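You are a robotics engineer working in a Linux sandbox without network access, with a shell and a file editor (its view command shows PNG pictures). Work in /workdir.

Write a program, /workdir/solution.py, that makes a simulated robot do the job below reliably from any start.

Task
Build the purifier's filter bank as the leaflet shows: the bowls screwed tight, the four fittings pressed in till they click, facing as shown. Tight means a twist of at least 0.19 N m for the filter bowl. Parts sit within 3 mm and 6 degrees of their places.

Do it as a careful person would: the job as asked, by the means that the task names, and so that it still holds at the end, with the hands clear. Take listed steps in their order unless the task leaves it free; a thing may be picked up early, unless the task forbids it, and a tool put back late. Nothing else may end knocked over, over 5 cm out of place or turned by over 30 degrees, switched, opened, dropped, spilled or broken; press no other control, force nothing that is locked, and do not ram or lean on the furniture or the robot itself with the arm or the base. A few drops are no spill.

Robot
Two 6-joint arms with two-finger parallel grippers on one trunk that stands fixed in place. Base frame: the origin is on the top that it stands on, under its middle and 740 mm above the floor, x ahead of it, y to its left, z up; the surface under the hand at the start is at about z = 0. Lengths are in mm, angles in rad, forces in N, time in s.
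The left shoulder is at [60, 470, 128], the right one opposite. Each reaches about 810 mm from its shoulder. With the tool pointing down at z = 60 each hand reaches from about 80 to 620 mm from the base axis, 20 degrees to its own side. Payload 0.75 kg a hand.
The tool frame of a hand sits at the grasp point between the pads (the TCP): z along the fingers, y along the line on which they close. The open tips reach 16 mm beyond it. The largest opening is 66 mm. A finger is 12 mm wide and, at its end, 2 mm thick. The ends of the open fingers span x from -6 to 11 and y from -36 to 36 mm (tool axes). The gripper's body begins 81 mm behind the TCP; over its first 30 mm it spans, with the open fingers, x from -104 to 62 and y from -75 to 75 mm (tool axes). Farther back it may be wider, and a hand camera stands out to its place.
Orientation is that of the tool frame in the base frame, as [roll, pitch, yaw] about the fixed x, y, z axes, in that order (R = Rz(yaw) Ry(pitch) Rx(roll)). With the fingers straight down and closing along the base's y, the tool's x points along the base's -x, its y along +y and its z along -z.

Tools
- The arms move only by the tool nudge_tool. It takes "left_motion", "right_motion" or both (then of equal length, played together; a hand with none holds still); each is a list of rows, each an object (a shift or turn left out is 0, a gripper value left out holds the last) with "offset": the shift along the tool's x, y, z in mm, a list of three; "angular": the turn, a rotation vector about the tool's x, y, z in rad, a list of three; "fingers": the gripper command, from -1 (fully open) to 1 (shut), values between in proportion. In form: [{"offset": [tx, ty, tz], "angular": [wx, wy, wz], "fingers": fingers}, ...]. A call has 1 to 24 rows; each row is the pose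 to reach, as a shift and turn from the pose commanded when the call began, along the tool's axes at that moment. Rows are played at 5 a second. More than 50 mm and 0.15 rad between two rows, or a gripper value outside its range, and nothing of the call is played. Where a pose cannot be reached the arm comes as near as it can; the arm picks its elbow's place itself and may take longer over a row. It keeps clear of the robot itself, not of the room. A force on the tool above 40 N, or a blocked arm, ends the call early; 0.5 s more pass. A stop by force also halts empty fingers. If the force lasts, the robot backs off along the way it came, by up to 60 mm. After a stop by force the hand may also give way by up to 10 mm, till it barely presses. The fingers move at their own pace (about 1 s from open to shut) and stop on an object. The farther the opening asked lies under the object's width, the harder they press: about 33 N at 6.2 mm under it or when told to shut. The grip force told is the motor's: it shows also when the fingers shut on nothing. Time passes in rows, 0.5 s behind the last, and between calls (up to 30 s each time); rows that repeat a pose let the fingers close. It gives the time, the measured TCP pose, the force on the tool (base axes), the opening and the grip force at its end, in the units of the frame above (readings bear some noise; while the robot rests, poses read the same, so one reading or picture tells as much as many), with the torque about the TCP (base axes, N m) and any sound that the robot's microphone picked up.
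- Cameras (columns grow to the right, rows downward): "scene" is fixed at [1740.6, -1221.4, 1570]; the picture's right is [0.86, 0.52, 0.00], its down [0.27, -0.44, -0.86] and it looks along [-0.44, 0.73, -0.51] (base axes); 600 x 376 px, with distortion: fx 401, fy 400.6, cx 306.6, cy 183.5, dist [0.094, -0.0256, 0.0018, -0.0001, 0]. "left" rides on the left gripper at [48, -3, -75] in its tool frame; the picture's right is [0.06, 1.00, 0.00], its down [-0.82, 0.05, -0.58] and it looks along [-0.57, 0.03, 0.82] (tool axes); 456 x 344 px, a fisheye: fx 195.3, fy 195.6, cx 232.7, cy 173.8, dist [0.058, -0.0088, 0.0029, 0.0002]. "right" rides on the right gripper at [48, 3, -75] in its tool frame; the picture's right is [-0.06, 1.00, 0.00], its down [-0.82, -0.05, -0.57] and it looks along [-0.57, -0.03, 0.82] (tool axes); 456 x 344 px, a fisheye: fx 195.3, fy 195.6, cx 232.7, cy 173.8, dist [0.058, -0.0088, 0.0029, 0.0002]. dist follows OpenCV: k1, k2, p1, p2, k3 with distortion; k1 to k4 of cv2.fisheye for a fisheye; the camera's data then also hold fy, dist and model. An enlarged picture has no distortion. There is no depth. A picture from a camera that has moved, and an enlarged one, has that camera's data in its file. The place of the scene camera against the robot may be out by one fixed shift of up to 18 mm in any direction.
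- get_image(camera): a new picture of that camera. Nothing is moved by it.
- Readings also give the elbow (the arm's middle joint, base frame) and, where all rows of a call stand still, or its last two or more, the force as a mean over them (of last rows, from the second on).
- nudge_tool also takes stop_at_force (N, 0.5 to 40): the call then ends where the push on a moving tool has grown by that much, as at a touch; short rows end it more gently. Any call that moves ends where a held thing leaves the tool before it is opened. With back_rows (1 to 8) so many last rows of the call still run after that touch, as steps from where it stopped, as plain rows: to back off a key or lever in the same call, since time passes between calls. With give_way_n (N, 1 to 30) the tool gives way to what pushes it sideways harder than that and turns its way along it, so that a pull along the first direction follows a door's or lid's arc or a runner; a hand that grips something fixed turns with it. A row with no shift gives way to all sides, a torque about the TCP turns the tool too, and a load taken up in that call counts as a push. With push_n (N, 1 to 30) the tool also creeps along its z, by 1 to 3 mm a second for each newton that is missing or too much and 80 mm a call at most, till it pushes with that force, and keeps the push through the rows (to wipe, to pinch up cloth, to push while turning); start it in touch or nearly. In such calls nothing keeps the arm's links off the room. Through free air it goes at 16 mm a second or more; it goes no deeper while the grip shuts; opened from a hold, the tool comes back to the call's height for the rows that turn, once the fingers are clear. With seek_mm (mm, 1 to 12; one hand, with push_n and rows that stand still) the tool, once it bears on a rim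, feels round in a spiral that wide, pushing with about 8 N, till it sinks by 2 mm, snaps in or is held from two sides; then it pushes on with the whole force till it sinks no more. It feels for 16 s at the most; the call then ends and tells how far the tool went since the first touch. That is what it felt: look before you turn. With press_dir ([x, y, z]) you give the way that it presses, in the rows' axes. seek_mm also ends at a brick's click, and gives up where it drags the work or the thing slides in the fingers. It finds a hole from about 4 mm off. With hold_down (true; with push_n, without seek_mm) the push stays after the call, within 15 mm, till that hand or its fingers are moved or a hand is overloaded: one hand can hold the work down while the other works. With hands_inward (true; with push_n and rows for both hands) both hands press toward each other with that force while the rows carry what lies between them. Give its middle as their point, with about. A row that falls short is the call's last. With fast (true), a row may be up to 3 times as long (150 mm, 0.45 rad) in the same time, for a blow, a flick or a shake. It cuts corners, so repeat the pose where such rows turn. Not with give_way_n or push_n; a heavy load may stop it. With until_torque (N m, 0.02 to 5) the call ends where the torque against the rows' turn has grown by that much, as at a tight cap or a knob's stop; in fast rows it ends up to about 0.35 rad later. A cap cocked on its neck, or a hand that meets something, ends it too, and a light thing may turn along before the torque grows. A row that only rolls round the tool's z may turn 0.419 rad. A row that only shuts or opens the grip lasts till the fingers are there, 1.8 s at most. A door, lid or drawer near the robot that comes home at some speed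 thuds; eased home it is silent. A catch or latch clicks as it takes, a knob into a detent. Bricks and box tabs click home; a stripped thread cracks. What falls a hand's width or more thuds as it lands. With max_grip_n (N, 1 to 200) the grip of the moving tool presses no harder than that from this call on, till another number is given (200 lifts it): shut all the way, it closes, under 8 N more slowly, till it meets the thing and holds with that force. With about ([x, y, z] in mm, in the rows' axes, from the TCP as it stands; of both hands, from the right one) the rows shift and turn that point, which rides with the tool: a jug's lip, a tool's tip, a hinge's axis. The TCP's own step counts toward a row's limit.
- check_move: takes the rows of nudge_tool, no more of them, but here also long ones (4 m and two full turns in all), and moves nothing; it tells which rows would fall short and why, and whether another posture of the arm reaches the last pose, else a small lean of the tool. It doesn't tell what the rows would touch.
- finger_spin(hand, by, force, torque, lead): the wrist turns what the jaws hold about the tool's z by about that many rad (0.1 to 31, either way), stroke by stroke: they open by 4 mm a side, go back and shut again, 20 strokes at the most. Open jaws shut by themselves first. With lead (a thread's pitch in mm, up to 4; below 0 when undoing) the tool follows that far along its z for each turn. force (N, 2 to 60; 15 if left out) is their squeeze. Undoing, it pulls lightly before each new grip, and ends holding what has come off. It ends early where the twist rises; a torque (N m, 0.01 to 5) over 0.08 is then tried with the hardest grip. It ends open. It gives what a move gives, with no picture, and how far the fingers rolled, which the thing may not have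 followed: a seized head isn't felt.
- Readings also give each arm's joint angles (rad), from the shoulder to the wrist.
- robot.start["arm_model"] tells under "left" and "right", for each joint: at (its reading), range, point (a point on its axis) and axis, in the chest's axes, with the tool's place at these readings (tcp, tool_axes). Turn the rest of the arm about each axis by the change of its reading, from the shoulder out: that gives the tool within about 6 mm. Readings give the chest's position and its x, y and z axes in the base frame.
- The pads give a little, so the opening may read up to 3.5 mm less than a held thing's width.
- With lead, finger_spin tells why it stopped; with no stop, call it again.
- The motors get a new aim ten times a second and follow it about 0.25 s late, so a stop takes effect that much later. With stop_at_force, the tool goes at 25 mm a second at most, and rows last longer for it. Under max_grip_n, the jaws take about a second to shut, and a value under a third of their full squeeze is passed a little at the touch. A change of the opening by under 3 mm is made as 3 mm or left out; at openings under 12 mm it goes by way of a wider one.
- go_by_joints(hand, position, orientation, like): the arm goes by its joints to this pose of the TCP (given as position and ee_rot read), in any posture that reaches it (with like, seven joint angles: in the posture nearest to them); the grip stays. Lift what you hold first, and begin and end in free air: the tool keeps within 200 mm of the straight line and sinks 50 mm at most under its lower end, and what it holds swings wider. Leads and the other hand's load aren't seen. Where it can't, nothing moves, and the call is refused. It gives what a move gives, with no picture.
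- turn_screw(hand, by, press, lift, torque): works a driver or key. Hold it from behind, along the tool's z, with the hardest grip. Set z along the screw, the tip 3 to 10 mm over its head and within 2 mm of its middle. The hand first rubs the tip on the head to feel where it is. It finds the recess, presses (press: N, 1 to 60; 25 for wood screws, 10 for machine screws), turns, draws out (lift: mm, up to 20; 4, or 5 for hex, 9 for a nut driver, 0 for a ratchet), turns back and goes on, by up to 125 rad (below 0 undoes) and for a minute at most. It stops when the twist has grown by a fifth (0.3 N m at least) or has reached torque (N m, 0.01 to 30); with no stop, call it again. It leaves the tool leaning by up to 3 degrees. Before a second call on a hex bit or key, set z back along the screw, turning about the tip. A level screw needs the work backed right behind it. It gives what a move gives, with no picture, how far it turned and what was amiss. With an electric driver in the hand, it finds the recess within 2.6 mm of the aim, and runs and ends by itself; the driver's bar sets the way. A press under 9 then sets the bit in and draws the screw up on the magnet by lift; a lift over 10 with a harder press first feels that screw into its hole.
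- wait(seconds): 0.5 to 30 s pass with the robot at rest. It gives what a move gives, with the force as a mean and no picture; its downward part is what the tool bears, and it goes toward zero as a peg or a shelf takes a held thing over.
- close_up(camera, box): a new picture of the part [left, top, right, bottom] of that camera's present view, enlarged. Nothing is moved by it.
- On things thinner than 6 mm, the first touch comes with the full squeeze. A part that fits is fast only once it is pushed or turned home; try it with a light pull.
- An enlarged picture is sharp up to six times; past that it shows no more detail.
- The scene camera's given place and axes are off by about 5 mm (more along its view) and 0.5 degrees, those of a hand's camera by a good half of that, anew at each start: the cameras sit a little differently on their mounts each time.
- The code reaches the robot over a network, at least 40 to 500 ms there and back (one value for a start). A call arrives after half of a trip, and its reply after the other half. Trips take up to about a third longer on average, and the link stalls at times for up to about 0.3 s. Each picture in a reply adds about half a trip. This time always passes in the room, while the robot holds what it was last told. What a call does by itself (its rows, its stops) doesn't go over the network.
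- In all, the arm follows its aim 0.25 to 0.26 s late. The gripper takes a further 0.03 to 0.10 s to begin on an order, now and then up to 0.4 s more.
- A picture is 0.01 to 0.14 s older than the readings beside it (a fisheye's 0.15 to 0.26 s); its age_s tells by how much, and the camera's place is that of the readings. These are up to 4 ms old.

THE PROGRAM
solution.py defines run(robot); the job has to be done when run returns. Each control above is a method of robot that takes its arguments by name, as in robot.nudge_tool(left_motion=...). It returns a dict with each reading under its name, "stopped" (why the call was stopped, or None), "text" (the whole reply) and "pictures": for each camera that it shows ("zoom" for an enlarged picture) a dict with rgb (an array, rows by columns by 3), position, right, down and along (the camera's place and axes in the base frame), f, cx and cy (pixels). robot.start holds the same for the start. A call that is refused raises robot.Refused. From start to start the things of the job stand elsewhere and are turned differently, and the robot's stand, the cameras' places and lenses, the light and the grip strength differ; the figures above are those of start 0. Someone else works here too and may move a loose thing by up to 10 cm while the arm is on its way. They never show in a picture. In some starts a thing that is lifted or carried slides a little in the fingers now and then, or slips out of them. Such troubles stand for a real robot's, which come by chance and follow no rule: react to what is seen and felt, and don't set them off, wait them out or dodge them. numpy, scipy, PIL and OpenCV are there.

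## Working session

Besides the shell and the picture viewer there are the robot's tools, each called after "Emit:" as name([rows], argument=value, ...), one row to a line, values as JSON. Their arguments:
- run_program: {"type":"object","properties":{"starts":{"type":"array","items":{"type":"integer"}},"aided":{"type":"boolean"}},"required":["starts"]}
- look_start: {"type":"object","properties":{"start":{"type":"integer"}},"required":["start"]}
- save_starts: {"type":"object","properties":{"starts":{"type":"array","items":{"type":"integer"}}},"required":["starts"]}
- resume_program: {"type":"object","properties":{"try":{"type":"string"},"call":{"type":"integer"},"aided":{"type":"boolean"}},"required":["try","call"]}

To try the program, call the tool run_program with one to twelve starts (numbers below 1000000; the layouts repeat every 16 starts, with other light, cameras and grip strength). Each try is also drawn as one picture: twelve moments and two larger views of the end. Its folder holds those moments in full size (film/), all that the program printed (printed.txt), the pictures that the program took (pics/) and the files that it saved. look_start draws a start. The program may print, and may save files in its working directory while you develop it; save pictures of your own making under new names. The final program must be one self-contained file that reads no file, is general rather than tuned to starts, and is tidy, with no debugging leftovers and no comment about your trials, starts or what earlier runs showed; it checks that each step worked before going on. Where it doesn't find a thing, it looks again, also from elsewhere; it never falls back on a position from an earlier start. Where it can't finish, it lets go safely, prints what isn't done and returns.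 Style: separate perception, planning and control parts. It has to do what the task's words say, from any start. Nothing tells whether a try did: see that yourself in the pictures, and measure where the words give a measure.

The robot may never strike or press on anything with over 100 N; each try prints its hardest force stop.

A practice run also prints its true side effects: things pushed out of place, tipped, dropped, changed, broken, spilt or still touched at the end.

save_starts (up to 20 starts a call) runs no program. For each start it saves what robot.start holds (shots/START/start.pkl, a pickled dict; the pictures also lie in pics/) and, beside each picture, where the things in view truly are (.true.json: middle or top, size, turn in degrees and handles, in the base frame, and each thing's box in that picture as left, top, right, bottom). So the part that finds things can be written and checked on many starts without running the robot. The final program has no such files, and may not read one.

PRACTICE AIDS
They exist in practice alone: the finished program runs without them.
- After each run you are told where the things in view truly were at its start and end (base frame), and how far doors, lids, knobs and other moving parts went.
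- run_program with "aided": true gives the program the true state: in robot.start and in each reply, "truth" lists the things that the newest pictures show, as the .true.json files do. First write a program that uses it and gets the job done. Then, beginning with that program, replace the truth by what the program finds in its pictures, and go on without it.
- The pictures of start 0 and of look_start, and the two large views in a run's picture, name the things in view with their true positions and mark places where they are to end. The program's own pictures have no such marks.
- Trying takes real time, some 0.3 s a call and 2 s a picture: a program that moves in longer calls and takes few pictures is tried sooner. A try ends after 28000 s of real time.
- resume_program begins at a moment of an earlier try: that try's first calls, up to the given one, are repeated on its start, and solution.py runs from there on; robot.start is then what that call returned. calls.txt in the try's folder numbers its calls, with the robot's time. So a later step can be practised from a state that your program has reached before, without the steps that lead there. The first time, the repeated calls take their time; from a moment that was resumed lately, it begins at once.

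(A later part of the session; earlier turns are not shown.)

```bash
cd /workdir && cat src/70_scout* src/80_skills*
```

```text
# ======================================================================================
# Skills: getting about and looking
# ======================================================================================

# The views of the head from which an arm is calibrated: distance, heading, lean and roll.
CALIBRATION_VIEWS = [(230, 0.5, 0.15, 0.2), (190, 0.7, 0.55, 0.0), (190, 0.0, 0.75, 0.6),
                     (130, -0.3, 0.3, -0.3), (130, -0.1, 0.1, 0.9), (130, 0.6, 0.3, -0.6)]
SPARE_VIEWS = [(250, 0.0, 0.3, 0.0), (200, 0.4, 0.4, 0.5), (160, 0.2, 0.5, -0.4), (160, 0.3, 0.2, 0.4)]
HEAD_GUESS = upright((460, 0, 0))
HEAD_CORNERS = [(x, y, COLLAR_TOP) for x in (-55, 60) for y in (-135, 135)]
TRAY_PLACES = [(400, 260), (560, 260), (560, 450), (400, 470)]
SEARCH_PLACES = [(x, y, 0) for x in (330, 470, 610) for y in range(-600, 601, 200)]


class Scout:
    """Takes the hands to where they have to be, and looks through their cameras."""

    def __init__(self, world, arms):
        self.world, self.arms = world, arms
        self.planner, self.tracker = Planner(world, arms), Tracker(world)

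    # -- getting about -------------------------------------------------------------------

    def transfer(self, arm, goal, opening=None):
        arm.follow(self.planner.path(arm, goal, opening or 0), rest=2, opening=opening)
        if not arm.in_step:
            arm.travel(goal)

    def park(self, arm):
        if np.linalg.norm(arm.tool.p - parking(arm).p) > 40:
            self.transfer(arm, parking(arm))

    def go(self, arm, goal, opening=None):
        """Takes one hand to a pose, with the other one out of its way."""
        self.park(self.planner.other(arm))
        self.transfer(arm, goal, opening)

    # -- the first look round ------------------------------------------------------------

    def calibrate(self):
        """Finds the head, and from several views of it the errors of both arms."""
        sightings = []
        for arm in self.arms:
            arm.travel(Pose((350, arm.sign * 430, 300), tool_axes(0, 0.1)))
        for arm in self.arms:
            count = 0
            for way in CALIBRATION_VIEWS + SPARE_VIEWS:
                if count < len(CALIBRATION_VIEWS):
                    count += self.sight_head(arm, way, sightings, count)
            if count < 4:
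                raise Trouble(f"the {arm.side} hand does not find the filter head")
            arm.move(Pose((350, arm.sign * 330, 280), tool_axes(-arm.sign * 0.4, 0.2)))

    def sight_head(self, arm, way, sightings, count):
        head = self.world.head or HEAD_GUESS
        arm.move(viewpoint(arm, head.at(Z * COLLAR_TOP), *way), rest=2)
        view = arm.look(head.at(HEAD_CORNERS), 15 if count else 45)
        body, fit = uncertain(HEAD.shape, head, 4, 4, 4, 0.02, 0.02, 0.02), Fit()
        if count >= 2:
            fit = fit_body(view, body, (), (14, 10, 6, 4, 3))
        if not is_met(fit, 0.55):
            body, fit = find_head(view) or (body, fit)
        if not is_met(fit, 0.5):
            return False
        sightings.append(Sighting.of(arm.model, view.q, view, body, fit))
        guess = self.world.head or upright(body.pose.p * [1, 1, 0], body.pose.yaw)
        self.world.head = calibrate([other.model for other in self.arms], sightings, guess)[0]
        note('calib', arm.side, fit.count, round(fit.share, 2), self.world.head.p, round(self.world.head.yaw / DEG, 1))  #dev
        return True

    def survey(self):
        """Looks at the leaflet and over both trays."""
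        views = {}
        for arm in self.arms:
            tools = [Pose((420, arm.sign * 330, 300), tool_axes(-arm.sign * 1.9, 0.55))]
            tools += [viewpoint(arm, np.array([x, arm.sign * y, 0.0]), 290) for x, y in TRAY_PLACES]
            views[arm] = [self.wide_view(arm, tool) for tool in tools]
            arm.move(parking(arm), speed=Arm.FAST)
        self.tracker.find_leaflet([view for arm in self.arms for view in views[arm][:2]])
        for lean in (0.4, 0.7):
            if not self.world.leaflet:
                tools = [Pose((480, arm.sign * 280, 320), tool_axes(-arm.sign * 2.1, lean)) for arm in self.arms]
                self.tracker.find_leaflet([self.wide_view(arm, tool) for arm, tool in zip(self.arms, tools)])
        if not self.world.leaflet:
            raise Trouble("the leaflet is not found, so the arms cannot keep clear of it")
        for arm, kinds in zip(self.arms, TRAYS):
            parts = [part for part in self.world.parts if part.kind in kinds]
            area = np.sort([[260, arm.sign * 100], [700, arm.sign * 620]], axis=0)
            self.tracker.find_parts(views[arm], parts, area, True)
        self.tracker.note_trays()

    @staticmethod
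    def wide_view(arm, tool):
        arm.move(tool, speed=230, rest=2)
        return arm.look()

    # -- looking again -------------------------------------------------------------------

    def hunt(self, part):
        """Searches for a missing part, beginning where it is likely to be."""
        near = np.array([470, 330 if part.kind in TRAYS[0] else -400, 0]) if part.near is None else part.near
        places = sorted(SEARCH_PLACES, key=lambda place: np.linalg.norm((place - near)[:2]))
        for place in np.array([near * [1, 1, 0], *places], float):
            arm, views = self.arms[int(place[1] < 0)], []
            for heading, roll in ((-0.3, 0.0), (0.5, 0.5)):
                tool = viewpoint(arm, place, 270, heading, 0.2, roll)
                with suppress(Trouble):
                    self.go(arm, tool, FULL_OPENING)
                    views.append(arm.look())
            if views:
                self.tracker.find_parts(views, [part], [place[:2] - 130, place[:2] + 130], False)
            if part.pose:
                return
        raise Hopeless(f"the {part.kind.name} is not found")

    def see_head(self, arm, seat=(0, 0)):
        """The head's pose as an arm sees it round a seat."""
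        near = np.clip([(seat[0] + x, seat[1] + y, COLLAR_TOP) for x in (-85, 85) for y in (-95, 95)],
                       (-55, -140, 0), (65, 140, COLLAR_TOP))
        pose = self.tracker.follow_head(arm.look(self.world.head.at(near), 6), arm.load)
        pose = pose or self.tracker.follow_head(arm.look(), arm.load)
        if not pose:
            raise HeadLost("the filter head is not where it was")
        return pose

    def refind_head(self):
        """Looks for the head from above, first where it was and then all over."""
        for arm, way in product(self.arms, SPARE_VIEWS[:2]):
            with suppress(Trouble):
                self.go(arm, viewpoint(arm, self.world.head.at(Z * 90), *way))
                view = arm.look(self.world.head.at(HEAD_CORNERS), 45)
                if self.tracker.follow_head(view, arm.load):
                    return
                old, found = self.world.head, find_head(view)
                self.world.head = upright(found[0].pose.p * [1, 1, 0], found[0].pose.yaw) if found else old
                if found and self.tracker.follow_head(view, arm.load):
                    return
                self.world.head = old
        raise Hopeless("the filter head is not found")

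    def see_part(self, arm, part, height_spread=2.5):
        """Whether a part is where it is believed to be. The belief is refined if so."""
        head = self.see_head(arm, part.seat) if part.seat else None
        skin = self.world.pose_of(part).at(part.kind.shape.skin)
        view = arm.look(np.vstack([skin + Z * z * height_spread for z in (-2, 2)]), 14)
        if part.seat:
            return self.tracker.follow_seated(view, head, part, height_spread)
        return self.tracker.follow_loose(view, part)

    def confirm(self, arm, part):
        """Makes sure that a part is where it is believed to be, if need be from other sides."""
        if self.see_part(arm, part):
            return
        middle = self.world.pose_of(part).at(part.kind.middle)
        for heading in (0.0, 0.7, -0.5):
            with suppress(Trouble):
                self.go(arm, viewpoint(arm, middle, 110 + part.kind.height / 2, heading, 0.15))
            if self.see_part(arm, part, 20 if part.kind is SEAL and part.seat else 4):
                return
        if not part.seat:
            self.tracker.doubt(part)
        self.world.lose(part, middle)
        raise Trouble(f"the {part.kind.name} is not where it should be")

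    def check_load(self, arm):
        """Sees how the held part lies in the hand."""
        load = arm.load
        seen = self.tracker.follow_load(arm.look((arm.tool @ load.hold).at(load.part.kind.shape.skin), 12), load)
        if not seen and (load.part.kind is SEAL or not arm.grips(load.width)):
            arm.load = None
            self.world.lose(load.part, arm.tool.p)
            raise Trouble(f"the {load.part.kind.name} has slipped out")
# ======================================================================================
# Skills: handling
# ======================================================================================

NEAR = 30.0          # how far a hand stands back for its last look before a grasp
SEAL_GRIP = 30.6     # the opening that holds a seal and leaves it round enough for its tube
TIGHT = 0.30         # the twist in N m to which a bowl is tightened
ROLL_FRICTION = 0.10


class Insertion:
    """Takes a held part down onto a seat. Heights and offsets are those of the part's foot."""

    # Where a blocked part is tried next, round the place at which the seat was seen.
    ASIDE = [(0, 0, 0)] * 4 + [(r * np.cos(a), r * np.sin(a), 0) for r, a in zip([1.4] * 5 + [2.6] * 5, 2.5 * np.arange(10))]

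    def __init__(self, scout, arm, seat, pose):
        self.scout, self.arm, self.seat, self.kind = scout, arm, seat, arm.load.part.kind
        self.place = upright((*seat, 0), (scout.world.head.inverse() @ pose).yaw)
        self.frame = scout.world.head @ self.place

    def look(self):
        self.scout.check_load(self.arm)
        self.frame = self.scout.see_head(self.arm, self.seat) @ self.place

    def tool(self, z, aside=(0, 0, 0)):
        return self.frame @ Pose(np.add(Z * z, aside)) @ self.arm.load.hold.inverse()

    @property
    def foot(self):
        return self.frame.local(self.arm.tool.at(self.arm.load.hold.p))

    def line_up(self, entry, aside):
        """Brings the foot close over the place at which it enters."""
        for z in (8, 4, 3, 3):
            self.arm.move(self.tool(entry + z, aside), speed=40)
            note('  hover', z, self.foot - Z * entry - aside)  #dev
            if z < 8 and np.linalg.norm((self.foot - aside)[:2]) < 0.7:
                return

    def thread(self, entry):
        """Lowers the part till its foot has passed a height. An arm that is blocked stays too high."""
        bias = np.zeros(3)
        for attempt, aside in enumerate(np.array(self.ASIDE)):
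            if attempt % 2 == 0:
                self.arm.move(self.tool(entry + HOVER - 3), speed=60, rest=2)
                self.look()
            self.line_up(entry, aside + bias)
            self.arm.move(self.tool(entry - 7, aside + bias), speed=25, free=False)
            if self.kind is SEAL:
                self.scout.check_load(self.arm)
            note('  TRY', self.kind.name, attempt, self.foot - Z * entry, 'aim', aside + bias, 'F', self.arm.reading('wrist_force'))  #dev
            if self.foot[2] < entry - 2.5:
                return
            bias = np.clip(bias - 0.6 * (self.foot - aside) * [1, 1, 0], -2.5, 2.5)
            self.arm.move(self.tool(entry + 8, self.foot * [1, 1, 0]), speed=50, free=False)
        raise Trouble(f"the {self.kind.name} does not go onto its seat")

    def lower(self, z):
        self.arm.move(self.tool(z), speed=50, free=False)
        note('  low', z, self.foot, 'F', self.arm.reading('wrist_force'))  #dev

    def press(self):
        """Presses the part home, ever harder. Tells whether it got there."""
        kind, link = self.kind, self.arm.link
        link.sounds = ""
        for force in kind.pushes:
            with suppress(Stopped):
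                self.arm.press(self.tool(0, self.foot), self.frame.at(self.foot), force)
            note('  press', force, self.foot, 'F', self.arm.reading('wrist_force'), link.sounds)  #dev
            if link.sounds if kind.clicks else self.foot[2] < kind.home + 1.5:
                return True
        return not kind.clicks


class Fitter:
    """Picks parts up, puts them in place, tightens bowls and slides the head."""

    def __init__(self, scout):
        self.scout, self.world, self.planner = scout, scout.world, scout.planner

    def carry(self, move):
        """Takes a part to its target. One that is on its target's seat already is only set right there."""
        arm, source = move.arm, self.planner.stand_of(move.part)
        self.take(move, source)
        if source.seat and source.seat == move.target.seat and move.pose.p[2] < move.part.kind.entries[-1] - 2:
            stand, pose = self.planner.landing(arm, [move.target]) or (move.target, move.target.poses[0])
            insertion = Insertion(self.scout, arm, stand.seat, pose)
            insertion.look()
            self.leave_on_seat(insertion, stand)
        else:
            arm.move(arm.tool.shifted(Z * source.rise), speed=60, rest=2, free=False)
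            self.scout.check_load(arm)
            self.deliver(arm, move.target)

    def take(self, move, stand):
        arm, part, grasp = move.arm, move.part, move.grasp
        self.world.set(part, move.pose, part.seat)

        def tool():
            return self.world.pose_of(part) @ grasp.tool

        self.scout.go(arm, backed(tool()), opened(grasp.width, stand))
        for distance in (NEAR, 3):
            if not self.scout.see_part(arm, part):
                self.scout.confirm(arm, part)
                raise Trouble(f"the {part.kind.name} was hard to see")
            arm.move(backed(tool(), distance), speed=70, rest=2)
        arm.settle(tool(), tool().p, 1.2)
        note('  at grasp', tool().twist_to(arm.tool)[:3])  #dev
        arm.grip(SEAL_GRIP if part.kind is SEAL else 0)
        note('  gripped', arm.opening, arm.reading('finger_force'), tool().twist_to(arm.tool)[:3])  #dev
        if not arm.grips(grasp.width):
            arm.grip(opened(grasp.width, stand))
            raise Trouble(f"the {part.kind.name} is not between the fingers")
        hold = arm.tool.inverse() @ self.world.pose_of(part)
        middle = hold.at(grasp.tool.p)
        squared = turn_vector(turn_between(hold.R @ grasp.tool.R[:, 1], Y))
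        arm.load = Load(part, hold.turned_about(middle, squared).shifted(-middle * Y), grasp.width)
        self.world.lose(part, arm.tool.p)

    def deliver(self, arm, target):
        """Puts an arm's load on a target, or on a station if it is held so that it cannot get there."""
        part = arm.load.part
        landing = self.planner.landing(arm, [target]) or self.planner.landing(arm, self.planner.stations(part))
        if not landing:
            self.lay_down(arm)
            raise Trouble(f"the {part.kind.name} was held askew")
        stand, pose = landing
        self.scout.go(arm, pose.shifted(Z * stand.rise) @ arm.load.hold.inverse())
        if stand.seat:
            insertion = Insertion(self.scout, arm, stand.seat, pose)
            insertion.look()
            for entry in part.kind.entries:
                insertion.thread(entry)
            self.leave_on_seat(insertion, stand)
        else:
            self.scout.check_load(arm)
            arm.move(*[pose.shifted(Z * z) @ arm.load.hold.inverse() for z in (20, 6)], speed=50)
            arm.move(pose.shifted(-2 * Z) @ arm.load.hold.inverse(), speed=25, free=False)
            self.let_go(arm, stand, pose)
            self.scout.confirm(arm, part)

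    def leave_on_seat(self, insertion, stand):
        """Takes a part that has entered its seat all the way down, lets go, and checks where it is."""
        arm, kind = insertion.arm, insertion.kind
        load, home = arm.load, True
        if kind is SEAL:
            pose = self.world.head @ insertion.place
            with suppress(Stopped):
                insertion.lower(self.planner.lowest_release(arm, Grasp(load.hold.inverse(), load.width), pose))
        else:
            insertion.lower(LOOSE - 1 if kind.clicks or kind is BOWL else kind.home - 1)
            home = stand.final and kind is not BOWL and insertion.press()
        z = kind.home if home else insertion.foot[2]
        self.let_go(arm, stand, self.world.head @ insertion.place.shifted(Z * z))
        self.scout.confirm(arm, load.part)
        load.part.done = home and (kind is SEAL or load.part.pose.p[2] < kind.home + 2.5)

    def let_go(self, arm, stand, pose):
        load = arm.load
        arm.relax()
        arm.grip(opened(load.width, stand))
        arm.load = None
        self.world.set(load.part, pose, stand.seat)
        arm.move(backed(arm.tool), speed=80, rest=2, free=False)

    def lay_down(self, arm):
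        """Lowers a load just as it is held onto free table in front of the head, and lets go."""
        load = arm.load
        pose = arm.tool @ load.hold
        skin = pose.at(load.part.kind.shape.skin)
        step = self.world.head.at((125, arm.sign * 70, 0)) - [*skin.mean(0)[:2], skin[:, 2].min()]
        tool = within_reach(arm, arm.tool.shifted(step))
        points, _ = hand_points(round(arm.opening))
        tool = tool.shifted(Z * max(0.0, 2 - tool.at(points)[:, 2].min()))
        self.scout.go(arm, tool.shifted(Z * 45))
        arm.move(tool, speed=40, free=False)
        self.let_go(arm, Stand([]), tool @ load.hold)
        self.world.lose(load.part, tool.p)

    # -- screwing ------------------------------------------------------------------------

    def tighten(self, part):
        """Screws a bowl down, stroke by stroke, till it takes the twist that it needs."""
        stroke = self.planner.stroke(part)
        if not stroke:
            raise Trouble("neither hand can turn the filter bowl")
        arm, grasp, first, last = stroke
        head, z = self.world.head, float(np.clip(part.pose.p[2], BOWL.home, 33))
        note('stroke', arm.side, round(np.arccos(-grasp.tool.axis[2]) / DEG), round((first - last) / DEG))  #dev

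        def tools(start, end, step, sink=0.0):
            yaws = np.linspace(start, end, int(abs(end - start) / step) + 2)
            return [head @ upright((*part.seat, z - sink), yaw) @ grasp.tool for yaw in yaws]

        self.scout.go(arm, backed(tools(first, first, 1)[0]), FULL_OPENING)
        turned, yaw = 0.0, first
        while turned < 1500 * DEG:
            head = self.scout.see_head(arm, part.seat)
            way_back = tools(yaw, first, 0.1)
            arm.move(way_back[0], speed=70)
            arm.follow([arm.model.readings(tool) for tool in way_back], rest=2)
            head = self.scout.see_head(arm, part.seat)
            start = tools(first, first, 1)[0]
            arm.settle(start, start.p, 1.0)
            arm.grip(0)
            if not arm.grips(grasp.width):
                raise Trouble("the filter bowl is not between the fingers")
            yaw, twist, log = first, 0.0, []
            while yaw > last + 0.01 and twist < TIGHT:
                onward = max(last, yaw - (20 if twist < 0.1 else 5) * DEG)
                arm.follow([arm.model.readings(tool) for tool in tools(yaw, onward, 0.09, 3.0)[1:]], rest=0, free=False)
                turned, yaw = turned + yaw - onward, onward
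                twist = arm.twist - ROLL_FRICTION
                log.append(round(twist, 2))  #dev
            note('  turned', round(turned / DEG), 'z', round(z, 1), log, arm.opening)  #dev
            arm.relax()
            arm.grip(FULL_OPENING)
            z = max(BOWL.home, z - 3.0 * (first - yaw) / (2 * np.pi))
            part.pose = upright((*part.seat, z))
            if twist >= TIGHT:
                break
        arm.move(backed(arm.tool), speed=80, rest=2, free=False)
        self.scout.confirm(arm, part)
        part.done = twist >= TIGHT and part.pose.p[2] < BOWL.home + 2.5

    # -- shifting the head ---------------------------------------------------------------

    def slide_head(self, goal):
        """Slides the head to a pose, with the fingers of both hands astride its back wall."""
        forks = dict(zip(self.scout.arms, self.planner.forks(goal) or ()))
        if not forks:
            raise Trouble("the hands have no room to slide the filter head")
        for arm, fork in forks.items():
            self.scout.transfer(arm, backed(self.world.head @ fork.tool), FORK)
        for arm, fork in forks.items():
            tool = self.scout.see_head(arm, (0, arm.sign * 80)) @ fork.tool
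            arm.move(backed(tool, 22), speed=70)
            arm.settle(backed(tool, 22), tool.p, 1.5)
            arm.move(tool, speed=50)
        ends = {arm: goal @ fork.tool for arm, fork in forks.items()}
        slack = {arm: goal.R[:, 0] * np.clip((end.p - arm.tool.p) @ goal.R[:, 0], -6, 6) for arm, end in ends.items()}
        move_together({arm: end.shifted(slack[arm]) for arm, end in ends.items()}, 40)
        self.world.head = goal
        move_together(ends, 40)
        move_together({arm: backed(end) for arm, end in ends.items()}, 70)
        self.scout.see_head(self.scout.arms[0], (0, 80))

    # -- getting out of trouble ----------------------------------------------------------

    def back_out(self, arm):
        """Takes a hand clear of what it is at, noting a load that has slipped out."""
        load = arm.load
        if load and not arm.grips(load.width):
            self.world.lose(load.part, arm.tool.p)
            arm.load = load = None
        if load:
            foot = self.world.head.local(arm.tool.at(load.hold.p))
            clear = max(load.part.kind.entries) + HOVER if np.all(np.abs(foot[:2]) < (70, 150)) else 40
            if foot[2] < clear:
                arm.move(arm.tool.shifted(Z * (clear - foot[2])), speed=50, free=False)
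        elif self.planner.room().hand_clearance(arm.tool, arm.opening) < 10 or arm.tool.p[2] < 60:
            if arm.reading("finger_force") > 5:
                arm.grip(arm.opening + 12)
            arm.move(backed(arm.tool), speed=60, free=False)
```

```bash
cd /workdir && cat src/90_job* ; cat dev/recorder.py; cat build.py; cat dev/showv.py; cat dev/ed.py
```

```text
# ======================================================================================
# The job
# ======================================================================================

# Once the bowls are on, the hand that reaches these fittings on their tray no longer reaches
# their ports. So they wait loosely in their ports till it is their turn to be pressed in.
SET_READY = [(INLET, PORTS[0]), (GAUGE, PORTS[1])]
ATTEMPTS = 9


class Job:
    """Works through the leaflet's steps, and takes up again what goes wrong."""

    def __init__(self, robot):
        link = Link(robot)
        self.world, self.arms = World(), [Arm(link, "left"), Arm(link, "right")]
        self.scout = Scout(self.world, self.arms)
        self.fitter, self.planner = Fitter(self.scout), self.scout.planner
        self.home = self.working_place = None

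    def build(self):
        self.scout.calibrate()
        self.scout.survey()
        self.home = self.world.head
        self.persist("finding the parts", self.find_parts)
        self.working_place = self.planner.working_place()
        for final, steps in ((False, SET_READY), (True, STEPS)):
            for kind, seat in steps:
                note('=== STEP', kind.name, seat[1], final)  #dev
                self.keep_head_at(self.working_place, 22, 7 * DEG)
                self.persist(f"fitting the {kind.name}", self.advance, kind, seat, final)

    def persist(self, what, action, *arguments, attempts=ATTEMPTS):
        """Repeats an action till it tells that there is no more to do."""
        for _ in range(attempts):
            try:
                if action(*arguments):
                    return
            except Trouble as trouble:
                print(f"While {what}: {trouble}.")
                self.recover(trouble)
        raise Hopeless(f"{what} does not work out")

    def recover(self, trouble):
        for arm in self.arms:
            with suppress(Trouble):
                self.fitter.back_out(arm)
        if isinstance(trouble, HeadLost):
            self.scout.refind_head()

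    def find_parts(self):
        held = [arm.load.part for arm in self.arms if arm.load]
        for part in self.world.parts:
            if not part.pose and part not in held:
                self.scout.hunt(part)
        return True

    def keep_head_at(self, goal, shift, yaw):
        """Slides the head toward or away from the robot, and turns it, if it is too far from a pose."""
        def slide():
            head = self.world.head
            if abs(head.p[0] - goal.p[0]) < shift and abs(wrap(head.yaw - goal.yaw)) < yaw:
                return True
            note('slide from', head.p, round(head.yaw / DEG, 1), 'to', goal.p, round(goal.yaw / DEG, 1))  #dev
            self.fitter.slide_head(upright((goal.p[0], head.p[1], 0), goal.yaw))
            return False

        with suppress(Hopeless):
            self.persist("sliding the head", slide, attempts=3)

    def advance(self, kind, seat, final):
        """Does the next thing that brings a part of some kind onto a seat."""
        there = self.world.part_on(seat, kind)
        if there and (there.done or not final and kind.faces_right(there.pose)):
            return True
        self.find_parts()
        target = self.planner.stand_on(kind, seat, final)
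        holder = next((arm for arm in self.arms if arm.load), None)
        if holder:
            self.fitter.deliver(holder, target)
        elif there and kind is BOWL and there.pose.p[2] < COLLAR_TOP - 2:
            self.fitter.tighten(there)
        else:
            parts = [there] if there else [part for part in self.world.parts if part.kind is kind and not part.done]
            move = min((self.planner.route(part, target) for part in parts), key=lambda move: move.cost)
            if not move.arm:
                raise Hopeless(f"there is no way to get the {kind.name} to its seat")
            note('MOVE', round(move.cost, 1), move.arm.side, move.pose.p.round(), '->', move.target.seat, 'hd/lean', [round(a / DEG) for t in [move.pose @ move.grasp.tool] for a in (bearing(t.axis), np.arccos(-t.axis[2]))])  #dev
            self.fitter.carry(move)
        return False

    def tidy_up(self):
        """Puts down what is still held, puts the head back where it stood, and takes the hands clear."""
        for arm in self.arms:
            if arm.load:
                with suppress(Trouble):
                    self.fitter.lay_down(arm)
        if self.home:
            self.keep_head_at(self.home, 22, 12 * DEG)
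        for arm in self.arms:
            with suppress(Trouble):
                self.scout.park(arm)

    def report(self):
        missing = [f"{kind.name} ({'port' if kind.clicks else 'socket'} {(PORTS if kind.clicks else SOCKETS).index(seat) + 1})"
                   for kind, seat in STEPS if not getattr(self.world.part_on(seat, kind), "done", False)]
        print("Not done: " + ", ".join(missing) + "." if missing else "The filter bank is built.")


def run(robot):
    job = Job(robot)
    try:
        job.build()
    except (Trouble, Hopeless) as trouble:
        print(f"Giving up: {trouble}.")
    job.tidy_up()
    job.report()
import pickle, time, traceback, builtins
np.set_printoptions(suppress=True,linewidth=220,precision=1)
LOG=[]; OUT=open('out.txt','w'); ARMS=[]; VIEWS=[]; FITS=[]; T0=time.time(); NOW=[0.]
def say(*a):
    a=[str(x).replace("np.float64","").replace("array","") for x in a]
    builtins.print(f'[{len(LOG)} {NOW[0]:.0f}s]',*a,file=OUT,flush=True)
note=say
def print(*a):
    say('PRINT',*a)
    if not str(a[0]).startswith('While'): builtins.print(*a)
_call=Link.call
def _logged(self,name,**k):
    t=time.time(); r=_call(self,name,**k); NOW[0]=r.get('time',NOW[0])
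    LOG.append((name,k,{a:b for a,b in r.items() if a not in('pictures','text')},{a.side:(a.commanded.p,a.commanded.R) for a in ARMS},time.time()-t))
    if r.get('stopped'): say('STOPPED',name,r['stopped'])
    extra=[l for l in r['text'].split('\n') if l and not l.startswith(('time','left_','right_','chest','left joints','right joints','taken')) and 'times; it has' not in l]
    if extra: say('TEXT',extra)
    return r
Link.call=_logged
_init=Arm.__init__
def _init2(self,*a,**k): _init(self,*a,**k); ARMS.append(self)
Arm.__init__=_init2
_look=Arm.look
def _look2(self,*a,**k):
    v=_look(self,*a,**k)
    VIEWS.append(dict(call=len(LOG),side=self.side,png=cv2.imencode('.png',v.rgb.astype(np.uint8))[1],f=v.f,cx=v.centre[0],cy=v.centre[1],p=v.pose.p,R=v.pose.R,q=v.q,tool=(v.tool.p,v.tool.R),opening=self.opening,truth=LOG[-1][2].get('truth')))
    v.index=len(VIEWS)-1
    return v
Arm.look=_look2
SHAPES={id(k.shape):k.name for k in (HEAD,LEAFLET,*LEAST_MATCH)}; SHAPES[id(HOLDER)]='HOLDER'; SHAPES[id(PEG)]='PEG'
_locate=locate
def locate(view,body,others=(),*a,**k):
    prior=body.pose; fit=_locate(view,body,others,*a,**k)
    FITS.append(dict(view=view.index,who=traceback.extract_stack(limit=2)[0].name,name=SHAPES.get(id(body.shape)),prior=(prior.p,prior.R),spread=body.spread,pose=(body.pose.p,body.pose.R),count=fit.count,share=fit.share,others=[(SHAPES.get(id(o.shape)),o.pose.p,o.pose.R) for o in others]))
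    return fit
def dump():
    pickle.dump(dict(log=LOG,views=VIEWS,fits=FITS,errors={a.side:a.model.errors for a in ARMS},mounts={a.side:(a.model.nominal_mount.p,a.model.nominal_mount.R) for a in ARMS}),open('log.pkl','wb'))
    say('real time',round(time.time()-T0),'cpu',round(time.process_time()),'pictures',len(VIEWS))
def tr(r,name): return [t for t in r['truth'] if t['name']==name]
def recorded(f):
    def g(robot):
        try: f(robot)
        except Exception: say(traceback.format_exc()); builtins.print('EXCEPTION')
        dump()
    return g
"""build.py [dev]: joins src/*.py into solution.py; with 'dev' the #dev lines stay and the recorder is appended."""
import sys,glob
parts=[open(f).read().strip('\n') for f in sorted(glob.glob('/workdir/src/*.py'))]
text='\n\n\n'.join(parts)+'\n'
open('/workdir/dev/lib.py','w').write(text+'\n\ndef note(*a): pass\n')
if len(sys.argv)>1:
    text+='\n\n'+open('/workdir/dev/recorder.py').read()
    for extra in sys.argv[2:]: text+='\n\n'+open(extra).read()
    text+='\n\nrun=recorded(run)\n'
else: text=''.join(l for l in text.splitlines(True) if '#dev' not in l)
open('/workdir/solution.py','w').write(text)
compile(text,'solution.py','exec')
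"""showv.py run cols scale i j k... : mosaic of logged views with their last fits -> view/a.png (o = with overlay)"""
from sf import *
SH={k.name:k.shape for k in (HEAD,LEAFLET,*LEAST_MATCH)}; SH.update(HOLDER=HOLDER,PEG=PEG)
def bodies_of(f): return Body(SH[f['name']],Pose(*f['pose']),f['spread']),[Body(SH[n],Pose(p,R)) for n,p,R in f['others']]
if __name__=='__main__':
    cols=int(sys.argv[2]); sc=float(sys.argv[3]); ims=[]; d=loadrun(sys.argv[1])
    for a in sys.argv[4:]:
        if 'start' in a: d=loadrun(a); continue
        o=a.endswith('o'); a=a.strip('o')
        for k in (range(int(a.split(':')[0]),min(int(a.split(':')[1] or 9999),len(d['views']))) if ':' in a else [int(a)]):
            v=d['views'][k]; i=v['rgb'].copy(); fs=[f for f in d.get('fits',[]) if f['view']==k]
            if o and fs: b,others=bodies_of(fs[-1]); i=overlay(mkview(v),[b],1,8,others=others)
            if sc!=1: i=cv2.resize(i,None,fx=sc,fy=sc,interpolation=cv2.INTER_AREA if sc<1 else cv2.INTER_CUBIC)
            cv2.putText(i,f"{k} {v['side'][0]} c{v['call']}",(3,14),0,0.5,(255,0,255),1); ims.append(i)
    save('a.png',mosaic(ims,cols))
def sub(path,old,new,count=1):
    path='/workdir/src/'+path
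    s=open(path).read(); assert old in s,(path,old); open(path,'w').write(s.replace(old,new,count))
def between(path,a,b,new):
    path='/workdir/src/'+path
    s=open(path).read(); i=s.index(a); j=s.index(b,i) if b else len(s); open(path,'w').write(s[:i]+new+s[j:])
```

```bash
cd /workdir && cat src/35_search* src/40_calib*; cat dev/sf.py | head -60
```

```text
# --------------------------------------------------------------------------------------
# Searching pictures for things that rest on the table or a tray
# --------------------------------------------------------------------------------------


@dataclass
class Rest:
    """A way in which a thing rests, with the yaws and the step in mm by which it is searched."""

    pose: Pose
    yaws: np.ndarray = field(default_factory=lambda: np.zeros(1))
    step: float = 3.0

    @property
    def yaw_step(self):
        return np.ptp(self.yaws[:2])


def ramp(value, low, high):
    return np.clip((value - low) / (high - low), 0, 1)


def colour_map(rgb, colour):
    """How well each pixel fits a colour, from 0 to 1."""
    r, g, b = np.moveaxis(np.log(cv2.GaussianBlur(rgb, (0, 0), 0.8) + 10), -1, 0)
    brightest, darkest = np.maximum(np.maximum(r, g), b), np.minimum(np.minimum(r, g), b)
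    if colour == "red":
        return ramp(r - np.maximum(g, b), 0.3, 0.5)
    if colour == "green":
        return ramp(g - np.maximum(r, b), 0.03, 0.12)
    if colour == "blue":
        return ramp(b - r, 0.22, 0.4) * ramp(b - g, 0.0, 0.1)
    if colour == "yellow":
        return ramp(g - b, 0.33, 0.5) * ramp(np.abs(r - g - 0.15), 0.3, 0.18)
    plain = ramp(brightest - darkest, 0.4, 0.25)
    level = brightest - np.percentile(brightest, 75)
    if colour == "black":
        return plain * ramp(level, -0.45, -0.8)
    if colour == "white":
        return plain * ramp(darkest - np.percentile(brightest, 75), -0.45, -0.15)
    if colour == "clear":
        return ramp(r - b, 0.22, 0.08) * ramp(b - r, 0.4, 0.25) * ramp(level, -1.1, -0.7)
    return plain * (0.5 + 0.5 * ramp(level, -1.0, -0.5))


class Clues:
    """A view's edges and colours, without what known things account for."""

    def __init__(self, view, known=()):
        self.view, self.free, self.maps = view, view.clear.copy(), {}
        smooth = cv2.GaussianBlur(view.rgb, (0, 0), 1.0)
        dx, dy = (cv2.Sobel(smooth, cv2.CV_32F, *order) for order in ((1, 0), (0, 1)))
        thin = cv2.Canny(dx.astype(np.int16), dy.astype(np.int16), 14, 26, L2gradient=True) > 0
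        doubled = np.dstack([(dx * dx - dy * dy).sum(2), 2 * (dx * dy).sum(2)])
        strength = np.linalg.norm(doubled, axis=2)
        self.edges = (doubled * (thin / (strength + 1500))[..., None]).astype(np.float32)
        for body in known:
            self.explain(body)

    def explain(self, body):
        for corners in body.shape.hulls(1.5):
            self.view.cover(body.pose.at(corners), self.free)
        self.maps = {}

    def map(self, key):
        """A colour's map, or for a number the edges' directions spread by so many pixels. The
        last channel tells where the map counts."""
        if key not in self.maps:
            if isinstance(key, str):
                values = colour_map(self.view.rgb, key)[..., None]
            else:
                values = cv2.GaussianBlur(self.edges, (0, 0), key) * key * 2.5
                values /= np.maximum(np.linalg.norm(values, axis=2, keepdims=True), 1)
            self.maps[key] = np.dstack([values * self.free[..., None], self.free]).astype(np.float32)
        return self.maps[key]

    def sample(self, key, pixels):
        grid = np.clip(pixels, -1e4, 1e4).astype(np.float32)
        return cv2.remap(self.map(key), grid, None, cv2.INTER_LINEAR, borderMode=cv2.BORDER_CONSTANT)

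    def support(self, pixels, normals, spread):
        """For each row of pixels: the shares that lie on edges with these normals, and that count."""
        found = self.sample(float(np.clip(np.round(2 * spread) / 2, 1.5, 16)), pixels)
        x, y = normals.T
        return np.array([found[..., 0] * (x * x - y * y) + found[..., 1] * 2 * x * y, found[..., 2]]).mean(2)

    def support_at(self, points, tangents, shifts, blur):
        spread = blur * self.view.f / np.linalg.norm(points.mean(0) - self.view.pose.p)
        normals = edge_normals(self.view, points, tangents)
        return self.support(self.view.pixels(points + shifts[:, None]), normals, spread)


def match(clues, kind, pose, shifts, blur):
    """How well a kind of thing, at a pose moved by each of some shifts, fits all views."""
    shape = kind.shape
    paint = pose.at(shape.paint) + shifts[:, None]
    samples = [clue.sample(kind.colour, clue.view.pixels(paint)).mean(1) for clue in clues]
    coloured, seen = np.sum(samples, axis=0).T
    score = ramp(coloured / (seen + 0.05), 0.2, 0.75)
    if score.max() < 0.2:
        return 0 * score
    clues = [clue for clue, sample in zip(clues, samples) if sample[:, 1].max() > 0]
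    if shape.grain:
        met, seen = sum(clue.support_at(pose.at(shape.grain), pose.axis, shifts, 4.0) for clue in clues)
        score *= ramp(met / (seen + 0.2), 0.0, 0.35)
    total = 0
    for clue in clues:
        eye = pose.local(clue.view.pose.p)
        points, tangents = shape.edges(eye, shape.spacing)
        keep = ~shape.hides(points, eye, -0.25)
        total = total + clue.support_at(pose.at(points[keep]), tangents[keep] @ pose.R.T, shifts, blur)
    return score * total[0] / (total[1] + 0.4)


def level_grid(half, step):
    line = np.arange(-half, half + 1e-6, step)
    return np.stack(np.meshgrid(line, line, [0.0]), axis=-1).reshape(-1, 3)


def polish(clues, kind, pose, step, yaw_step):
    """The best match near a pose, and the pose that gives it."""
    for scale in (1.0, 0.4):
        shifts, tried = level_grid(2 * step * scale, step * scale / 2), []
        for yaw in np.array([-0.6, -0.3, 0, 0.3, 0.6]) * yaw_step * scale if yaw_step else [0]:
            turned = pose.turned_about(pose.at(kind.middle), Z * yaw)
            scores = match(clues, kind, turned, shifts, max(1.2, step * scale * 0.6))
            tried.append((scores.max(), turned.shifted(shifts[scores.argmax()])))
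        score, pose = max(tried, key=lambda pair: pair[0])
    return score, pose


def search(clues, kind, rests, area, count=1, least=0.2):
    """Up to so many things of a kind, in some rests within an area, as pairs of score and pose."""
    candidates = []
    for rest in rests:
        half = 7 * rest.step
        shifts = level_grid(half, rest.step)
        xs, ys = (np.arange(low + half, high + half, 2 * half + rest.step) for low, high in np.transpose(area))
        for yaw in rest.yaws:
            for middle in ((x, y, 0) for x in xs for y in ys):
                pose = upright(middle, yaw) @ rest.pose
                scores = match(clues, kind, pose, shifts, 0.6 * rest.step)
                candidates.append((scores.max(), pose.shifted(shifts[scores.argmax()]), rest))
    candidates = sorted((c for c in candidates if c[0] > 0.4 * least), key=lambda c: -c[0])[:8 + 4 * count]
    found = []
    while len(found) < count and candidates:
        polished = [(*polish(clues, kind, pose, rest.step, rest.yaw_step), rest) for _, pose, rest in candidates]
        polished.sort(key=lambda c: -c[0])
        score, pose, _ = polished[0]
        if score < least:
            break
        found.append((score, pose))
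        for clue in clues:
            clue.explain(Body(kind.shape, pose))
        candidates = [c for c in polished if c[0] > 0.7 * least
                      and np.linalg.norm(c[1].at(kind.middle) - pose.at(kind.middle)) > 1.8 * kind.radius]
    return found


def locate(view, body, others=()):
    """Tries a body all over its spread, and leaves it where its edges fit the picture best."""
    prior = body.pose
    points, tangents = visible_edges(view, body, others)
    if len(points) < 8:
        return Fit()
    pixels, normals = view.pixels(points), edge_normals(view, points, tangents)
    moves = np.array([(view.pixels(points + 0.01 * (twist[:3] + np.cross(twist[3:], points - prior.p))) - pixels)
                      / 0.01 for twist in body.spread.T])
    _, sizes, ways = np.linalg.svd((moves * normals).sum(2).T / np.sqrt(len(points)), full_matrices=False)
    sizes, ways = sizes[:3], ways[:3]
    step = 1.5
    while np.prod(2 * np.floor(3 * sizes / step) + 1) > 9000:
        step *= 1.15
    lines = [np.arange(-count, count + 1) * step / size for size, count in zip(sizes, np.floor(3 * sizes / step))]
    weights = np.stack(np.meshgrid(*lines), axis=-1).reshape(-1, len(sizes)) @ ways
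    weights = weights[np.linalg.norm(weights, axis=1) < 3.3]
    met, seen = Clues(view).support(pixels + np.tensordot(weights, moves, 1), normals, 1.2 * step)
    scores = met / (seen + 0.2) - 0.006 * (weights ** 2).sum(1)
    starts = [np.zeros(len(moves))]
    for _ in range(4):
        starts.append(weights[scores.argmax()])
        scores[np.linalg.norm((weights - starts[-1]) @ ways.T * sizes, axis=1) < 3 * step] = -9
    results = []
    for start in starts:
        body.pose = prior.twisted(body.spread @ start)
        fit = fit_body(view, body, others, (int(3 * step + 4), 6, 4, 3, 3), prior)
        results.append((fit.share * min(1, fit.count / len(points)) - 0.004 * fit.surprise, fit, body.pose))
    _, fit, body.pose = max(results, key=lambda result: result[0])
    return fit
# --------------------------------------------------------------------------------------
# Calibration: where a hand and its camera truly are
# --------------------------------------------------------------------------------------


class ArmModel:
    """Turns an arm's readings into true poses. Its errors are an offset of each joint, a sag
    of shoulder and elbow that grows with the reach, and a shift and turn of the camera."""

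    SIGMAS = np.r_[[0.035, 0.015, 0.015, 0.07, 0.03, 0.05], [0.006, 0.004], [3.5] * 3, [0.008] * 3]

    def __init__(self, kinematics, mount):
        self.kinematics, self.nominal_mount = kinematics, mount
        self.errors = np.zeros(len(self.SIGMAS))

    def offsets(self, q):
        forearm = np.sin(q[1] + q[2])
        load = np.array([0, np.sin(q[1] + 0.2) + forearm - 1.5, forearm - 1, 0, 0, 0])
        return self.errors[:6] + load * np.r_[0, self.errors[6:8], 0, 0, 0]

    def tool(self, q):
        """The tool's true pose at these readings."""
        return self.kinematics.forward(q + self.offsets(q))

    def readings(self, tool):
        """The readings at which the tool truly has this pose."""
        q = self.kinematics.inverse(tool)
        return q - self.offsets(q)

    @property
    def mount(self):
        return self.nominal_mount.twisted(self.errors[8:])

    def readings_of(self, picture):
        return self.kinematics.inverse(camera_pose(picture) @ self.nominal_mount.inverse())


@dataclass
class Sighting:
    """The head as one hand's camera saw it: its pose in the camera's frame, with the square
    root of the information on that pose."""

    model: ArmModel
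    q: np.ndarray
    seen: Pose
    weight: np.ndarray

    @classmethod
    def of(cls, model, q, view, body, fit):
        floor = np.diag(np.r_[[0.25] * 3, [0.0015] * 3] ** 2)
        covariance = np.linalg.inv(fit.information + 1e-6 * np.eye(6)) + floor
        weight = np.linalg.cholesky(np.linalg.inv(covariance)).T
        return cls(model, q, view.pose.inverse() @ body.pose, weight)

    def residual(self, head):
        return self.weight @ head.twist_to(self.model.tool(self.q) @ self.model.mount @ self.seen)


def calibrate(models, sightings, head):
    """Sets the arms' errors so that all sightings agree on one head that stands on the table.
    Gives that head's pose and each sighting's misfit."""
    count = len(ArmModel.SIGMAS)

    def apply(weights):
        for i, model in enumerate(models):
            model.errors = weights[3 + i * count:3 + (i + 1) * count] * ArmModel.SIGMAS
        return upright([*weights[:2], 0], weights[2] / 200)

    def residuals(weights):
        pose = apply(weights)
        misfits = [sighting.residual(pose) for sighting in sightings]
        return np.concatenate([m / (1 + m @ m / 40) ** 0.35 for m in misfits] + [weights[3:]])

    start = np.concatenate([head.p[:2], [head.yaw * 200]] + [m.errors / ArmModel.SIGMAS for m in models])
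    head = apply(least_squares(residuals, start, max_nfev=25, ftol=1e-4).x)
    return head, [float(np.linalg.norm(sighting.residual(head))) for sighting in sightings]
"""offline shape fitting"""
import sys,pickle,cv2,numpy as np
sys.path[:0]=['/workdir','/workdir/dev']
from lib import *
from tools import save,mosaic
np.set_printoptions(suppress=True,linewidth=200,precision=2)
def loadrun(r):
    d=pickle.load(open(f'/workdir/runs/{r}/log.pkl','rb'))
    for v in d['views']:
        if 'png' in v: v['rgb']=cv2.imdecode(v['png'],1)
    return d
def mkview(d):
    v=View(d,Pose(d['p'],d['R'])); v.q=d['q']; v.tool=Pose(*d['tool']); v.opening=d['opening']; v.side=d['side']; return v
def overlay(v,bodies,sc=2,spacing=5,col=(255,0,255),others=None,img=None):
    im=cv2.resize(v.rgb.astype(np.uint8),None,fx=sc,fy=sc,interpolation=cv2.INTER_CUBIC) if img is None else img
    for b in bodies:
        p,t=visible_edges(v,b,bodies if others is None else others,spacing)
        for u in v.pixels(p): cv2.circle(im,tuple(np.round((u+.5)*sc-.5).astype(int)),1,col,-1)
    return im
def shapefit(views,make,params,free,reaches=(14,10,6,4,3,3),sig=0.5):
    """make(params)->(Shape,Pose). free: names. each view gets a small camera shift."""
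    params=dict(params); base=[v.pose for v in views]; off=np.zeros((len(views),3))
    def pts(par,k,o,step):
        s,pose=make(par); v=views[k]; eye=pose.local(base[k].p+o)
        return s,pose,eye
    for reach in reaches:
        J=[];r=[];F=[]
        for k,v in enumerate(views):
            v.pose=base[k].shifted(off[k])
            s,pose=make(params); eye=pose.local(v.pose.p)
            step=4*np.linalg.norm(pose.p-v.pose.p)/v.f
            P,T=s.edges(eye,step); keep=~s.hides(P,eye,-0.25); W=pose.at(P); keep&=v.shows(v.pixels(W))
            N=edge_normals(v,W,T@pose.R.T); px=v.pixels(W)
            o,found=nearest_edges(v,px,N,reach)
            cols=[]
            for n in free:
                for h in (1e-3,-1e-3,1e-5):
                    s2,p2=make({**params,n:params[n]+h}); P2,_=s2.edges(p2.local(v.pose.p),step)
                    if len(P2)==len(P): break
                cols.append(((v.pixels(p2.at(P2))-px)*N).sum(1)/h)
            for kk in range(len(views)):
                for a in np.eye(3):
                    cols.append(((v.pixels(W-a*1e-3)-px)*N).sum(1)/1e-3*(kk==k))
            J.append(np.array(cols).T[keep]); r.append(o[keep]); F.append(found[keep])
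        J=np.vstack(J); r=np.concatenate(r); F=np.concatenate(F)
        prior=np.r_[[1/3.**2]*len(free),[1/sig**2]*off.size]; cur=np.r_[np.zeros(len(free)),off.ravel()]
        dx=np.zeros(J.shape[1])
        for sc in np.geomspace(reach/2,max(.5,reach/8),8):
            w=F/(1+((r-J@dx)/sc)**2)
            H=J.T@(w[:,None]*J)+np.diag(prior); dx=np.linalg.solve(H,J.T@(w*r)-prior*cur)
        for n,d in zip(free,dx): params[n]+=d
        off+=dx[len(free):].reshape(-1,3)
    sd=np.sqrt(np.diag(np.linalg.inv(H)))
    for k,v in enumerate(views): v.pose=base[k].shifted(off[k])
    print(' '.join(f'{n}={params[n]:.2f}({s:.2f})' for n,s in zip(free,sd)),'share',round(float((F&(abs(r-J@dx)<1)).mean()),2),'off',off.ravel())
    return params
def tri(views,pix):
    A=np.zeros((3,3));b=np.zeros(3)
    for v,u in zip(views,pix):
        d=v.rays(np.array(u,float)); M=np.eye(3)-np.outer(d,d); A+=M; b+=M@v.pose.p
```

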